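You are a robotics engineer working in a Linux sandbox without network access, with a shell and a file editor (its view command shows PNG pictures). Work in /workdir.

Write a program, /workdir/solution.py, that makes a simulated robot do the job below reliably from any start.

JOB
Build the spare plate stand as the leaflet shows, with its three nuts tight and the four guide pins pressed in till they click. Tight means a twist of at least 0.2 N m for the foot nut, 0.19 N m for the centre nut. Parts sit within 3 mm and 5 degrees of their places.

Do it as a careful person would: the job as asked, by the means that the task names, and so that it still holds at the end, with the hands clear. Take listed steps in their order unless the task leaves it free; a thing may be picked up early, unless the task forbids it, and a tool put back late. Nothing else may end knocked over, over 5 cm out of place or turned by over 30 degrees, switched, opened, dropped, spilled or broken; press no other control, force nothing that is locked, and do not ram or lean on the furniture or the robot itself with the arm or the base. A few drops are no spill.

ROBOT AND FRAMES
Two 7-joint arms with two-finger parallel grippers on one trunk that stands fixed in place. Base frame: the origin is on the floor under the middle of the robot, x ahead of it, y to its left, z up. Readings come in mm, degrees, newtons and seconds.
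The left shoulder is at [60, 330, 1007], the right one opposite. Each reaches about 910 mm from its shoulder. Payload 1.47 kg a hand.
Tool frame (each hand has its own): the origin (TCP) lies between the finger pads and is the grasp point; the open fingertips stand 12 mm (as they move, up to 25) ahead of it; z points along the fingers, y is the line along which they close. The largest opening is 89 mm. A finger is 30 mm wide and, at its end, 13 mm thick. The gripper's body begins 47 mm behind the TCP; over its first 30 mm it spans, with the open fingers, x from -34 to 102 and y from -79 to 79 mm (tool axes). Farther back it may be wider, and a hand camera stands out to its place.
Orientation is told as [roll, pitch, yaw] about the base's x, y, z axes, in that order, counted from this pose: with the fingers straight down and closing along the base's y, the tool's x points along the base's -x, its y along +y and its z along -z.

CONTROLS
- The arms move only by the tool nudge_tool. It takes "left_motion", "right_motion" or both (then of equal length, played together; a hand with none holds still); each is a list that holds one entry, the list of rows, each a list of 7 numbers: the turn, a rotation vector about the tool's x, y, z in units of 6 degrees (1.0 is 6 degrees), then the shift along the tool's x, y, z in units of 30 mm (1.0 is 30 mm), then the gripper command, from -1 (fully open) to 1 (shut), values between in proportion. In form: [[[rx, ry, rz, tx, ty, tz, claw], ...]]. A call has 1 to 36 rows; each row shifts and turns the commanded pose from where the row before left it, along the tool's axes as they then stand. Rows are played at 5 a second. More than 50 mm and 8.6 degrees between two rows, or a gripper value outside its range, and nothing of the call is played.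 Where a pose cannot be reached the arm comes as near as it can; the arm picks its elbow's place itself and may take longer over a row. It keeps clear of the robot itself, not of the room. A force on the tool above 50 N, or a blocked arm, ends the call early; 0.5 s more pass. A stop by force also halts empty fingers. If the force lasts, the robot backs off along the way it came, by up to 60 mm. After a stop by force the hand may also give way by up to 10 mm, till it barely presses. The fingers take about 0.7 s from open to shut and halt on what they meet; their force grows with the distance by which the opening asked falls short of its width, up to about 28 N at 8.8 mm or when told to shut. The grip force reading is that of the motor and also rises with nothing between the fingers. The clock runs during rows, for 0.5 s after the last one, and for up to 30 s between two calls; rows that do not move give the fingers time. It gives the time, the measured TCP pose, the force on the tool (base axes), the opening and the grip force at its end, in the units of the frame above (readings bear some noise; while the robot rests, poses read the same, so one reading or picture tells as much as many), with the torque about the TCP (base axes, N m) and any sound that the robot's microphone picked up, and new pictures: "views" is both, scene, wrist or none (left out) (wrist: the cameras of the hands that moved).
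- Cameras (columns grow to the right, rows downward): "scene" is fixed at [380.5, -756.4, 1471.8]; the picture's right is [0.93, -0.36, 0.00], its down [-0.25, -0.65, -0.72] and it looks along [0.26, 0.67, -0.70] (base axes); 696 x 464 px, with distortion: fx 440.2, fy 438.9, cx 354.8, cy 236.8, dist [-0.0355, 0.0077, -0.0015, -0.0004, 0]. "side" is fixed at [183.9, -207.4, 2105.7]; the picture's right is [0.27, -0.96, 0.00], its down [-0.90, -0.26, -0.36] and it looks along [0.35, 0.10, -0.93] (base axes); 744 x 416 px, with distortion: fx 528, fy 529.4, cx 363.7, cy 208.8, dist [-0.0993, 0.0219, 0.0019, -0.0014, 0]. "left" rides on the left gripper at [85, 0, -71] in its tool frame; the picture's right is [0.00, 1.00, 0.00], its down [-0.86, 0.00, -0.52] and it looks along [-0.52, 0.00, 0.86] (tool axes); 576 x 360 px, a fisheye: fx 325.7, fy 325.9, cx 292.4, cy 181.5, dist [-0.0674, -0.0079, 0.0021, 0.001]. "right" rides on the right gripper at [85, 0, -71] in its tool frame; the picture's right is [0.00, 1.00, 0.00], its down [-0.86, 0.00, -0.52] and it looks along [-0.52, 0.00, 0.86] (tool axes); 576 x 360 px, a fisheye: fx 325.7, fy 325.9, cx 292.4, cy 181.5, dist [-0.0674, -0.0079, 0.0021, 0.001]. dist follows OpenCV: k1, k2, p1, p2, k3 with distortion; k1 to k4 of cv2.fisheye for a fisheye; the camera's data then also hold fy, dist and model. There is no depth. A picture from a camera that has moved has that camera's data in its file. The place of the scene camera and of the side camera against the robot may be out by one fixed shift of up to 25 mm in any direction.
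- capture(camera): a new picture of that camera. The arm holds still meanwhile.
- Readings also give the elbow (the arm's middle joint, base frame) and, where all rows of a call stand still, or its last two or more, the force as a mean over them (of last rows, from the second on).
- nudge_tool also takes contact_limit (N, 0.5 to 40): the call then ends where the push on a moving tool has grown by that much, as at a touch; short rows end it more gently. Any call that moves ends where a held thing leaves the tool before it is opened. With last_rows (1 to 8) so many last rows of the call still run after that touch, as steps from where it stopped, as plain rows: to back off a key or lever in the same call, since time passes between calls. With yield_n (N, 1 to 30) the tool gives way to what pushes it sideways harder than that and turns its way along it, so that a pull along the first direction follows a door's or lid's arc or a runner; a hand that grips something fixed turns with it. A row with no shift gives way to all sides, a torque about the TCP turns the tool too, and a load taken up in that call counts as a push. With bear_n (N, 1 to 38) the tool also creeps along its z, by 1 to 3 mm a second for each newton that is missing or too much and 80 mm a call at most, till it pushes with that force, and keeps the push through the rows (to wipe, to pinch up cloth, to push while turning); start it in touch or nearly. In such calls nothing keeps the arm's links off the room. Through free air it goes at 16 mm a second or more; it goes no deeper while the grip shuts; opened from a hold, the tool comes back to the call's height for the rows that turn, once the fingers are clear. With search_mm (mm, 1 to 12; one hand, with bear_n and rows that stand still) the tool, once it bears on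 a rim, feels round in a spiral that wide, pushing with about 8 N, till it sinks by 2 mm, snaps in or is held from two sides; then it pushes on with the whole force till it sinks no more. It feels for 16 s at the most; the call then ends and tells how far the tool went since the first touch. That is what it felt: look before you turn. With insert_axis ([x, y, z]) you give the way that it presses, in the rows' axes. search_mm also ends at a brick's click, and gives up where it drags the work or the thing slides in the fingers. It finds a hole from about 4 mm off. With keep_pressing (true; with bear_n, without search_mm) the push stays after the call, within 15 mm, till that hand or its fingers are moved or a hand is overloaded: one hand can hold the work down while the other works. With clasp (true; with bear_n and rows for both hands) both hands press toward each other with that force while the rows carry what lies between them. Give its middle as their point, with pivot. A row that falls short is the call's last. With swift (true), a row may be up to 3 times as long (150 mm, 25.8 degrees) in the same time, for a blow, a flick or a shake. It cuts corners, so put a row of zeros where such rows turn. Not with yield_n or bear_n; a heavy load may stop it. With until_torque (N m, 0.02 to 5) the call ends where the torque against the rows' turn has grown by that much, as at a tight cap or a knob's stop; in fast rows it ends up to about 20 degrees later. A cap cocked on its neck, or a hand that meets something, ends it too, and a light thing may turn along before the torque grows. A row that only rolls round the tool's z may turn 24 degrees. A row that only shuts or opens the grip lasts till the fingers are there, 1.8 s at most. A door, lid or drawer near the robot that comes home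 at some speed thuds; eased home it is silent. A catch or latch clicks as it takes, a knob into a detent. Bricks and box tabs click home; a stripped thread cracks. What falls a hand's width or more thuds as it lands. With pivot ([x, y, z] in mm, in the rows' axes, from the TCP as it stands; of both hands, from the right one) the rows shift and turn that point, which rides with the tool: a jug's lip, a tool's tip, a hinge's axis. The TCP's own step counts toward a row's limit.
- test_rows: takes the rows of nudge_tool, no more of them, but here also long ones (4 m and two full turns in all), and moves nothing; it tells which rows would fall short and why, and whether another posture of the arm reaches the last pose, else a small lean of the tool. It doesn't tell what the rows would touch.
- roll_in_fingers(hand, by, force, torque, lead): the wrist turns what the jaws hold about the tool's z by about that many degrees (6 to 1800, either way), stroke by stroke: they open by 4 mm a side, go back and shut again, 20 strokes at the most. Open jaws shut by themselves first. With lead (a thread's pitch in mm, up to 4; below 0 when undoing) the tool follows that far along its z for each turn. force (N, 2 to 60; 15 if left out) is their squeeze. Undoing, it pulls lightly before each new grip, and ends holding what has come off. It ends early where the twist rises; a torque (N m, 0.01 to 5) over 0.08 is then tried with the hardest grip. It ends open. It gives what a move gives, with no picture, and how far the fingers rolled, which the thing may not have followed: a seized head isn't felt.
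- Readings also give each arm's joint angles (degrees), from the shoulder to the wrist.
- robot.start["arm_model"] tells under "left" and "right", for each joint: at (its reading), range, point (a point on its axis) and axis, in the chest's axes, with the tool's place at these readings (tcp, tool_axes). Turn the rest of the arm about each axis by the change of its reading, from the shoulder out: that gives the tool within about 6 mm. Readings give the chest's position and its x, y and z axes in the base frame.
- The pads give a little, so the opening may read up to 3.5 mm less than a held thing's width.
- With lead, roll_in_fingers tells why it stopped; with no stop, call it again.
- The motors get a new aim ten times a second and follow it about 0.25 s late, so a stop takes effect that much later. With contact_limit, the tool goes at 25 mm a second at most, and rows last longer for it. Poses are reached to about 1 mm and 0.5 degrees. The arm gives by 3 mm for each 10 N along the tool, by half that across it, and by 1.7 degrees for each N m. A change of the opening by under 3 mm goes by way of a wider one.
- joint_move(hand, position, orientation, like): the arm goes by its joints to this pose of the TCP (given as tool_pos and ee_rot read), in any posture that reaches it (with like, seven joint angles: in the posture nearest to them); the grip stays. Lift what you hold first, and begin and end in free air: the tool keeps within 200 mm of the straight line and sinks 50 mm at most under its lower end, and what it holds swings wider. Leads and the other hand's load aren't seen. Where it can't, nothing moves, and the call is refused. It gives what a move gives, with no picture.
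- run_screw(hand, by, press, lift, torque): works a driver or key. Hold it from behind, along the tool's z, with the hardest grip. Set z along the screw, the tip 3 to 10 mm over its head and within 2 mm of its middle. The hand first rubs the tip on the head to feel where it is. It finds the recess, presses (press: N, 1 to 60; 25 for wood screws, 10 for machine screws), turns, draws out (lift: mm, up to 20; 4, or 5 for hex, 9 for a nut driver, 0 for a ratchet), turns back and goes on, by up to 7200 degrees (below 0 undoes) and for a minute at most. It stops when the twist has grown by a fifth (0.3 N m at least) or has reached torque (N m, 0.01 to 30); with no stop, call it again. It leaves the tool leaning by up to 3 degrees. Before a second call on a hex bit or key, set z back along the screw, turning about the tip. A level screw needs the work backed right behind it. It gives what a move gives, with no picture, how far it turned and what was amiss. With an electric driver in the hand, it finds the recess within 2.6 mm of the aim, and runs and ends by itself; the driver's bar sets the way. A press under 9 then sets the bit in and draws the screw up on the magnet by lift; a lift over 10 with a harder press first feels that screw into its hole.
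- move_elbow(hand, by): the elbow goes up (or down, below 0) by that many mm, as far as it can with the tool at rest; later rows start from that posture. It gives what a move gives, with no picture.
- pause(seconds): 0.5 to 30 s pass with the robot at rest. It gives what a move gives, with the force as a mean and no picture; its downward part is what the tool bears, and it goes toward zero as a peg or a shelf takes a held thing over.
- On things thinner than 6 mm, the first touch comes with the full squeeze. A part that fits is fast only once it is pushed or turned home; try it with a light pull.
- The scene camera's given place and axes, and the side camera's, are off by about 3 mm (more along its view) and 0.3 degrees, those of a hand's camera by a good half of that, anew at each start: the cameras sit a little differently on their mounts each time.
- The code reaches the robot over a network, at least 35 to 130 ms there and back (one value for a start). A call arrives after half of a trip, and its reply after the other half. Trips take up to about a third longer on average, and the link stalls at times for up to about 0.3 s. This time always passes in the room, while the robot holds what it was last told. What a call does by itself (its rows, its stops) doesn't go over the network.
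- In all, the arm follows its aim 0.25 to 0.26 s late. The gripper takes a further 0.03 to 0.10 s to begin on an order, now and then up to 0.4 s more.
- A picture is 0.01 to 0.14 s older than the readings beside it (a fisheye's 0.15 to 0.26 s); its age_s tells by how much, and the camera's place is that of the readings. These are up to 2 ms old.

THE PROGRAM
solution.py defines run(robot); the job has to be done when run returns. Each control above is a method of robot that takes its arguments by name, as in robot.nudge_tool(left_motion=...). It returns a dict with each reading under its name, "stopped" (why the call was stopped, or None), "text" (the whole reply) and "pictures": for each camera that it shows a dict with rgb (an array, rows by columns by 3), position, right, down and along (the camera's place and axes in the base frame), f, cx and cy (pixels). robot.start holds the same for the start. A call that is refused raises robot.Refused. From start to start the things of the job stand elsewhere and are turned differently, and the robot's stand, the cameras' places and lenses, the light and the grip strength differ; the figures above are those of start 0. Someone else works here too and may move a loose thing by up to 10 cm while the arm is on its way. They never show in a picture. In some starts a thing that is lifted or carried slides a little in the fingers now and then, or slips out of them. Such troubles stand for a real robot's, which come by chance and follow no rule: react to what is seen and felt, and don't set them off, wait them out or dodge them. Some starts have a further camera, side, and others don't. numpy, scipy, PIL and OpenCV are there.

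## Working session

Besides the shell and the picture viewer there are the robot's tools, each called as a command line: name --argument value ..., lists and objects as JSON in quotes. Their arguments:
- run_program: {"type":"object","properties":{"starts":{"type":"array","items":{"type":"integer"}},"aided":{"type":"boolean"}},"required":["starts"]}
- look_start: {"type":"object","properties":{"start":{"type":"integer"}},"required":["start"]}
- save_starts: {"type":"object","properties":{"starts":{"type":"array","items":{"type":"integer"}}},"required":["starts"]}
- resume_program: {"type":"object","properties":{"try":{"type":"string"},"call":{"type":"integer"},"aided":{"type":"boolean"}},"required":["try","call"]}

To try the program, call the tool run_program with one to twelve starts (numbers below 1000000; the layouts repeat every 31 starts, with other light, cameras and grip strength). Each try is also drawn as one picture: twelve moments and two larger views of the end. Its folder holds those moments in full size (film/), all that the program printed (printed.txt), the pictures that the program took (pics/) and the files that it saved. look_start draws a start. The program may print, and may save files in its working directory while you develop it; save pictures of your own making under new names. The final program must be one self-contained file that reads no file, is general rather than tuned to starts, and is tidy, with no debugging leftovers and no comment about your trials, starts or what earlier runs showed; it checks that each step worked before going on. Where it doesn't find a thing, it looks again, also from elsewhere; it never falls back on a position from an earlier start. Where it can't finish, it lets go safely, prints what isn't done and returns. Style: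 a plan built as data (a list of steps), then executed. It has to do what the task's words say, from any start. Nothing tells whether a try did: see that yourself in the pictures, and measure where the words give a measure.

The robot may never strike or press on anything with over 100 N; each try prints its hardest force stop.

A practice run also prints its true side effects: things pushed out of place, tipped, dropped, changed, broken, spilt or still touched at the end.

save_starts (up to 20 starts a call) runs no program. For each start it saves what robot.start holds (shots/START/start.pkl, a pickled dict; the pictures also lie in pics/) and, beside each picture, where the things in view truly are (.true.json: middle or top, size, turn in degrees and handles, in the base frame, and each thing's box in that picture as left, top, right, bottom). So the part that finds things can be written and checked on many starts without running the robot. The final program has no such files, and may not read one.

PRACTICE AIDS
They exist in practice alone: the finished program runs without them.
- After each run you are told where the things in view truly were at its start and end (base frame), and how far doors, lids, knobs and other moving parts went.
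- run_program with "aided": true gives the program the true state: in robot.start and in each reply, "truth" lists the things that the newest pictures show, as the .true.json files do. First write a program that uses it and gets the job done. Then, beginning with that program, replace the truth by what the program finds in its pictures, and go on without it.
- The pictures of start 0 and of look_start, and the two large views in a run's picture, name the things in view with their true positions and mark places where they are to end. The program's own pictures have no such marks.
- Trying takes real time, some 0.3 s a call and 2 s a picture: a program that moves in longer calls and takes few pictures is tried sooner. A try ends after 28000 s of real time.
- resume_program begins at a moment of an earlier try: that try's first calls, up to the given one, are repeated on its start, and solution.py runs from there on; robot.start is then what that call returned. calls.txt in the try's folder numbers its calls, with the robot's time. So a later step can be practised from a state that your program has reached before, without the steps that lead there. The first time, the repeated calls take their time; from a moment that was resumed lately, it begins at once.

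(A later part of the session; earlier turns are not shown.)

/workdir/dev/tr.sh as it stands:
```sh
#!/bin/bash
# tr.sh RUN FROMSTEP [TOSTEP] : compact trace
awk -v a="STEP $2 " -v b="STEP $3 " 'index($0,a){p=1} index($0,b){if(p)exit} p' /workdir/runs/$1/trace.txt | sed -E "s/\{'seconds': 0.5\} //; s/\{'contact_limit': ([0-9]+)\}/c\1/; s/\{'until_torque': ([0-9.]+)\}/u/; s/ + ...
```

```bash
cd /workdir; W=200 dev/tr.sh 024_start4 17 18 | grep -v "pause" | sed -n '8,50p' | cut -c1-180
```

```text
987 1645.1 r1 [721.9 -516.0 781.3] [0.0 10.4 165.1] F[-0.3 0.4 0.3] T[-0.02 -0.02 -0.01] w25.8 0.0 
988 1646.1 r1 [721.9 -516.1 780.3] [0.0 10.4 165.1] F[-0.1 0.7 0.3] T[-0.01 -0.01 0.0] w13.4 24.9 
 [990 1647] fit carry_out take guide pin [716.38 -514.35 740. 0.01 0.06 0.1 ] change [0.02 0.25 0. 0.01 0.06 0. ] sup 0.8
991 1648.7 r3 [721.4 -517.0 806.2] [0.3 10.1 165.2] F[0.9 0.8 0.4] T[-0.01 0.04 -0.01] w13.4 14.0 
992 1652.7 r17 [687.6 -117.5 975.2] [0.0 10.0 164.8] F[-1.7 1.9 -1.0] T[-0.22 -0.05 0.01] w0.1 20.4 STOP row 17 (right): the held thing left the tool ['heard: thud']
press in guide pin 4: the part slipped out of the right hand
993 1653.5 r1 [688.5 -121.1 975.8] [0.1 10.3 164.5] F[-0.4 0.5 0.0] T[-0.01 0.01 -0.01] w0.1 20.3 
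994 1654.3 r1 [688.5 -121.1 975.7] [0.1 10.3 164.5] F[0.1 -0.4 -0.3] T[0.0 -0.03 -0.02] w0.1 20.0 
995 1655.3 r2 [688.9 -120.0 1004.6] [0.1 10.3 164.5] F[0.2 0.7 0.4] T[0.02 -0.01 -0.01] w0.1 20.3 
 [995 1655] DROP guide pin [682.92 -119.33 935.41 -0.06 0.18 -0.52]
 [995 1655] STEP 17 press in guide pin 4
996 1659.3 r17 [659.5 -104.5 1117.1] [0.1 11.9 -101.2] F[0.7 -0.1 0.1] T[0.01 0.03 0.0] w88.9 0.0 
999 1663.2 r10 [647.6 -131.3 1114.1] [-0.4 31.3 -161.4] F[-0.3 0.4 -0.6] T[0.03 0.01 0.04] w88.9 0.0 
1002 1667.2 r10 [672.4 -144.3 1116.3] [0.0 12.2 138.7] F[-0.4 -0.4 0.4] T[-0.02 -0.01 -0.02] w88.9 0.0 
 [1004 1668] fit examine confirm guide pin [676.7 -85.54 908.38 -0.07 0.02 89.49] change [-2.21 -0.3 0.03 0.02 -0.05 0. ] sup 0.42
 [1004 1668] confirm guide pin 0.42 2.24 [0. 0. 0.]
 [1004 1668] discover examine 3 ['guide pin'] -> guide pin lying down [686. -212. 740. 0. 0. 100.] cpu 3.56
 [1004 1668] plan stage right guide pin lying down [685.52 -212.47 740. 0. 0. 100.33] lean 10.0 cost 3.39 goal [545.77 145.77 740. ] cpu 35.18
1005 1701.9 r14 [683.3 -210.6 829.1] [0.1 10.1 100.3] F[0.4 -0.2 0.1] T[-0.02 -0.02 -0.03] w19.5 0.1 
 [1007 1703] fit still_there fit guide pin lying down [686.1 -213.65 740. 0. 0. 100.97] change [0.59 -1.18 0. 0. 0. 0.64] sup 0.84
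 [1007 1703] fit still_there fit guide pin lying down [686.15 -213.83 740. 0. 0. 102.64] change [0.63 -1.36 0. 0. 0. 2.3 ] sup 0.93
1008 1705.1 r3 c8 [684.8 -212.4 798.6] [0.1 10.1 100.8] F[-0.6 -0.5 -0.7] T[-0.03 0.0 0.0] w19.5 0.1 
1009 1706.7 r2 c8 [685.3 -211.3 773.8] [0.1 10.1 100.8] F[-0.5 -0.1 -0.2] T[0.0 -0.02 0.01] w19.5 0.1 
 [1011 1708] fit still_there fit guide pin lying down [686.2 -213.61 740. 0. 0. 101.01] change [0.09 0.04 0. 0. 0. 0.04] sup 0.68
 [1011 1708] fit still_there fit guide pin lying down [685.74 -213.67 740. 0. 0. 102.6 ] change [-0.36 -0.02 0. 0. 0. 1.63] sup 0.74
1012 1708.9 r1 [684.8 -212.2 769.3] [-0.2 9.7 101.2] F[-0.3 0.2 -0.2] T[-0.01 -0.01 0.01] w19.5 0.0 
1013 1709.8 r1 [686.0 -212.7 769.4] [-0.2 9.7 101.2] F[0.6 0.8 0.7] T[-0.04 0.02 -0.01] w13.4 25.0 
 [1015 1711] fit carry_out take guide pin lying down [687.12 -214.27 739.98 -0.2 0.03 101.49] change [0.22 -0.8 -0.02 -0.03 -0.01 0.25] sup 0.73
1016 1712.4 r3 [685.2 -213.4 793.8] [-0.2 9.7 101.2] F[0.6 1.1 -0.7] T[0.01 -0.01 0.01] w13.4 25.1 
1017 1719.8 r32 [544.4 144.0 815.6] [-0.2 9.7 -120.4] F[0.0 -0.3 0.7] T[-0.02 -0.01 -0.01] w13.4 24.9 
 [1019 1721] load guide pin lying down change [0.03 -0.01 -2.4 -0. -0.01 0.07] sup 0.61 mid [545.4 144.82 790. ]
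1020 1722.7 r2 c8 [545.0 145.8 793.2] [-0.2 9.6 -120.4] F[0.3 -0.3 -0.3] T[-0.02 0.06 0.03] w13.4 25.1 
1021 1723.8 r1 c8 [544.4 144.8 779.5] [0.3 9.6 -120.3] F[-0.7 0.0 -0.3] T[0.01 -0.01 0.0] w13.4 24.9 
1022 1725.5 r4 c4 [544.5 144.1 769.9] [0.4 9.8 -120.3] F[0.4 -0.8 0.3] T[0.02 0.01 0.0] w13.4 25.2 STOP row 4 (right): contact; the commanded pose now lies on the row's line as far
1023 1726.5 r1 [544.7 144.0 769.9] [-0.2 9.7 -120.4] F[0.6 -0.1 0.7] T[0.01 0.0 -0.03] w20.1 0.1 
1024 1727.5 r2 [545.4 143.6 800.1] [-0.1 9.8 -120.4] F[0.9 -0.2 -0.3] T[0.04 -0.04 -0.03] w20.1 0.1 
 [1026 1728] fit still_there fit guide pin lying down [546.03 145.86 740. 0. 0. -119.95] change [0.26 0.08 0. 0. 0. 0.05] sup 0.93
 [1026 1728] plan tip left guide pin lying down [546.03 145.86 740. 0. 0. -119.95] lean 55.0 cost 7.41 goal [532.83 137.64 759.3 ] cpu 16.23
1027 1752.9 r32 [280.0 -618.7 1119.3] [0.1 0.0 127.2] F[0.1 1.2 -0.2] T[-0.02 0.01 -0.01] w88.9 0.0 
press in guide pin 4: there is no clear path
1028 1754.8 l2 [279.7 621.6 1149.6] [0.1 0.3 -127.2] F[0.0 0.1 0.0] T[0.01 -0.01 0.03] w88.6 0.1 
 [1028 1755] STEP 17 press in guide pin 4
 [1028 1755] plan tip left guide pin lying down [546.03 145.86 740. 0. 0. -119.95] lean 55.0 cost 8.11 goal [532.83 137.64 759.3 ] cpu 21.29
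```

```bash
cd /workdir; for r in 3 4 5 8 10 11; do echo == $r; W=200 dev/tr.sh 024_start$r 14 18 | grep -E "height|pressed|STEP|plan|confirm guide pin [01]" | sed -E 's/^ \[[0-9 ]+\] //; s/plan fit (left|right) guide pin .* lean ([-0-9.]+) .*/\1 \2/; s/press in guide pin //; s/height /h/; s/confirm guide pin/OK/' | tr '\n' ';' | sed 's/STEP/\nSTEP/g' | grep -v "^STEP [0-9]* [0-9];$" | cut -c1-420; echo; done; grep -h " confirm [a-z]" runs/024_start{3,5,8,10,11}/trace.txt | grep -v fit | sed -E 's/^ +\[[0-9 ]+\] confirm //' | sort | awk '{printf "%s; ", $0}' | cut -c1-3500
```

```text
== 3

STEP 14 1;right 10.0;h7.04;hbear 8.09;h7.12;hbear 7.92;h6.83;hbear 7.78;h6.87;hbear 8.22;h6.77;hbear 7.41;pressed 16 4.9 1;OK 0.97 0.18 [0.84];
STEP 15 2;right 18.0;h6.57;hbear 6.57;pressed 16 3.78 1;OK 0.91 0.13 [0.58];
STEP 16 3;right 0.0;h6.97;hbear 7.3;pressed 16 4.73 1;OK 1.0 0.04 [0.74];
STEP 17 4;right 10.0;h6.21;hbear 6.81;pressed 16 4.31 1;OK 0.94 0.09 [0.53];

== 4

STEP 14 1;left 0.0;
STEP 14 1;OK 0.37 1.14 [nan nan 0.];OK 0.54 0.56 [nan nan 0.];left 10.0;
STEP 14 1;OK 0.11 0.08 [nan 0. 0.];left -10.0;
STEP 14 1;OK 0.42 0.37 [0. 0. 0.];left 0.0;
STEP 14 1;OK 0.28 0.29 [nan 0. 0.];right 0.0;
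STEP 14 1;OK 0.29 0.3 [nan nan 0.];left 18.0;h6.51;hbear 7.7;h7.28;hbear 8.68;h5.67;hbear 5.76;pressed 16 2.86 1;OK 0.88 0.5 [0.81];
STEP 15 2;right 18.0;h7.47;hbear 7.85;h7.81;hbear 7.97;h8.38;hbear 8.49;h7.56;hbear 7.7;h8.34;hbear 8.5;h7.61;hbear 8.8;
STEP 15 2;right 18.0;h6.28;hbear 6.47;pressed 16 3.94 1;OK 0.91 0.29 [0.79];
STEP 16 3;right -10.0;h11.21;hbear 8.3;hbear 8.42;h5.84;hbear 6.24;pressed 16 4.0 1;OK 1.0 0.23 [0.68];
STEP 17 4;right 10.0;
STEP 17 4;OK 0.42 2.24 [0. 0. 0.];plan stage right guide pin lying down [685.52 -212.47 740. 0. 0. 100.33] lean 10.0 cost 3.39 goal [545.77 145.77 740. ] cpu 35.18;plan tip left guide pin lying down [546.03 145.86 740. 0. 0. -119.95] lean 55.0 cost 7.41 goal [532.83 137.64 759.3 ] cpu 16.23;
STEP 17 4;plan tip left guide pin lying down [546.03 145.86 740. 0. 0. -119.95] lean 55.0 cost 8.11 goal [532.83 137.64 759.3 ] cpu 21.29;
STEP 17 4;plan tip left guide pin lying down [546.03 145.86 740. 0. 0. -119.95] lean 55.0 cost 8.41 goal [532.83 137.64 759.3 ] cpu 19.47;
STEP 17 4;plan tip left guide pin lying down [546.03 145.86 740. 0. 0. -119.95] lean 55.0 cost 9.11 goal [532.83 137.64 759.3 ] cpu 30.36;
STEP 17 4;plan tip left guide pin lying down [546.03 145.86 740. 0. 0. -119.95] lean 55.0 cost 9.41 goal [532.83 137.64 759.3 ] cpu 32.31;
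STEP 17 4;plan tip left guide pin lying down [546.03 145.86 740. 0. 0. -119.95] lean 65.0 cost 9.33 goal [532.83 137.64 759.3 ] cpu 30.49;
STEP 17 4;plan tip left guide pin lying down [546.03 145.86 740. 0. 0. -119.95] lean 55.0 cost 10.11 goal [532.83 137.64 759.3 ] cpu 38.31;

== 5

STEP 14 1;right 10.0;h7.03;hbear 7.77;h6.77;hbear 7.92;h7.06;hbear 7.3;pressed 16 4.7 1;OK 0.78 0.52 [0.9];
STEP 15 2;left 18.0;h8.13;hbear 8.78;h8.6;hbear 8.82;h8.79;hbear 9.74;h7.66;hbear 8.35;h8.12;hbear 9.04;h8.6;hbear 9.79;
STEP 15 2;left 25.0;h2.45;pressed 16 -1.47 1;OK 0.78 0.89 [0.53];
STEP 16 3;right 0.0;h7.03;hbear 8.41;h7.1;hbear 7.35;pressed 16 5.82 1;OK 0.66 0.43 [0.89];
STEP 17 4;right 10.0;h6.83;hbear 7.43;pressed 16 4.99 1;OK 0.84 0.78 [0.95];

== 8

STEP 14 1;left 0.0;h7.2;hbear 7.92;h6.94;hbear 7.47;pressed 16 4.5 1;OK 0.91 0.84 [0.95];
STEP 15 2;right 0.0;h6.85;hbear 7.44;pressed 16 5.54 1;OK 0.91 0.28 [0.65];
STEP 16 3;right 0.0;h7.16;hbear 6.96;pressed 16 4.82 1;OK 0.97 0.65 [0.85];
STEP 17 4;right 10.0;h6.4;hbear 7.43;pressed 16 4.64 1;OK 0.94 0.55 [0.84];

== 10

STEP 14 1;right 0.0;h6.52;hbear 7.97;h6.36;hbear 6.88;pressed 16 4.1 1;OK 1.0 0.28 [0.68];
STEP 15 2;right 0.0;h6.76;hbear 7.55;h6.58;hbear 7.55;h7.08;hbear 7.94;h7.56;hbear 8.59;h7.99;hbear 8.45;h7.45;hbear 8.12;
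STEP 15 2;right 10.0;h7.15;hbear 7.84;h6.44;hbear 7.24;pressed 16 4.52 1;OK 0.94 0.17 [0.74];
STEP 16 3;right 0.0;h7.2;hbear 8.16;h6.4;hbear 6.21;pressed 16 4.19 1;OK 0.97 0.36 [0.8];
STEP 17 4;right 0.0;h5.9;hbear 6.88;pressed 16 4.11 1;OK 0.94 0.83 [0.84];

== 11

STEP 14 1;left 10.0;h6.95;hbear 8.09;h7.72;hbear 8.11;h4.8;pressed 16 0.66 1;OK 0.97 0.4 [0.89];
STEP 15 2;left 18.0;h7.15;hbear 8.36;h7.7;hbear 8.62;h7.14;hbear 7.9;h8.08;hbear 7.52;hbear 7.26;pressed 16 4.79 1;OK 0.97 1.01 [0.68];
STEP 16 3;right -10.0;h6.1;hbear 7.45;pressed 16 4.7 1;OK 0.88 0.75 [0.8];
STEP 17 4;right 0.0;h7.55;hbear 7.21;pressed 16 4.44 1;OK 0.91 0.51 [0.79];

carrier 0.83 1.44 [0.89]; carrier 0.86 0.72 [0.91]; carrier 0.9 1.28 [0.91]; carrier 0.93 0.91 [0.87]; carrier 0.94 1.61 [0.88]; centre nut 0.0 0.0 [nan nan nan]; centre nut 0.8 0.4 [0.98]; centre nut 0.85 0.3 [0.87]; centre nut 0.86 0.37 [1.]; centre nut 0.93 1.25 [0.82]; centre nut 0.95 0.21 [0.89]; column 0.94 0.65 [0.46]; column 0.95 0.73 [0.46]; column 0.96 1.14 [0.52]; column 0.97 1.02 [0.55]; column 0.99 1.2 [0.52]; foot nut 0.73 0.1 [1.]; foot nut 0.73 0.56 [0.98]; foot nut 0.76 0.46 [0.98]; foot nut 0.76 0.52 [1.]; foot nut 0.83 0.42 [0.98]; foot nut 0.87 1.19 [0.8]; foot nut 0.88 0.29 [1.]; foot nut 0.89 0.04 [1.]; foot nut 0.92 0.16 [0.86]; foot nut 0.93 0.39 [0.98]; guide pin 0.66 0.43 [0.89]; guide pin 0.78 0.52 [0.9]; guide pin 0.78 0.89 [0.53]; guide pin 0.8 0.88 [0.8  0.81 0.75]; guide pin 0.84 0.54 [0.62 0.67 0.68]; guide pin 0.84 0.78 [0.95]; guide pin 0.88 0.75 [0.8]; guide pin 0.91 0.13 [0.58]; guide pin 0.91 0.23 [0.48 0.57 0.53]; guide pin 0.91 0.28 [0.65]; guide pin 0.91 0.51 [0.79]; guide pin 0.91 0.84 [0.95]; guide pin 0.92 0.46 [0.76 0.62 0.79]; guide pin 0.93 0.38 [0.57 0.62 0.45]; guide pin 0.93 0.69 [0.68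 0.81 0.48]; guide pin 0.93 1.02 [0.57 0.76 0.79]; guide pin 0.94 0.09 [0.53]; guide pin 0.94 0.17 [0.74]; guide pin 0.94 0.24 [0.63 0.71 0.52]; guide pin 0.94 0.55 [0.84]; guide pin 0.94 0.58 [0.71 0.57 0.57]; guide pin 0.94 0.83 [0.84]; guide pin 0.95 0.34 [0.76 0.67 0.53]; guide pin 0.95 0.6 [0.58 0.67 0.57]; guide pin 0.95 0.71 [0.84 0.67 0.57]; guide pin 0.96 0.37 [0.79 0.86 0.81]; guide pin 0.96 0.44 [0.57 0.67 0.68]; guide pin 0.96 0.45 [0.74 0.71 0.89]; guide pin 0.96 0.5 [0.7  0.67 0.57]; guide pin 0.96 0.61 [0.75 0.71 0.85]; guide pin 0.96 0.78 [0.79 0.67 0.89]; guide pin 0.97 0.18 [0.84]; guide pin 0.97 0.24 [0.62 0.57 0.45]; guide pin 0.97 0.3 [0.7  0.76 0.48]; guide pin 0.97 0.36 [0.8]; guide pin 0.97 0.4 [0.89]; guide pin 0.97 0.65 [0.85]; guide pin 0.97 1.01 [0.68]; guide pin 1.0 0.04 [0.74]; guide pin 1.0 0.28 [0.68]; rail 0.38 1.57 [0. 0. 0.]; rail 0.78 0.74 [0.81 0.84 0.73]; rail 0.83 0.54 [0.85 0.85 0.76]; rail 0.84 0.49 [0.81 0.85 0.75]; rail 0.86 0.57 [0.91 0.85 0.85]; rail 0.93 0.72 [0.82 0.85 0.8 ]; rail 0.93 0.87 [0.93 0.85 0.88]; rail 0.96 0.97 [0.75 0.84 0.75]; rail 0.98 0.64 [0.85 0.79 0.77]; rail 0.99 0.45 [0.78 0.8  0.7 ]; rail 0.99 0.5 [0.75]; rail 0.99 0.63 [0.77 0.88 0.76]; rail 0.99 0.87 [0.8]; rail 1.0 0.16 [0.63]; rail 1.0 0.27 [0.76]; rail 1.0 0.31 [0.63]; rail 1.0 0.58 [0.71]; rail 1.0 0.65 [0.8]; rail 1.0 0.82 [0.74]; rail 1.0 0.84 [0.79]; rail 1.0 0.85 [0.79]; slide 0.8 1.25 [0.9]; slide 0.84 0.25 [0.9]; slide 0.86 0.31 [0.88]; slide 0.86 0.78 [0.86]; slide 0.92 0.59 [0.91]; 
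```

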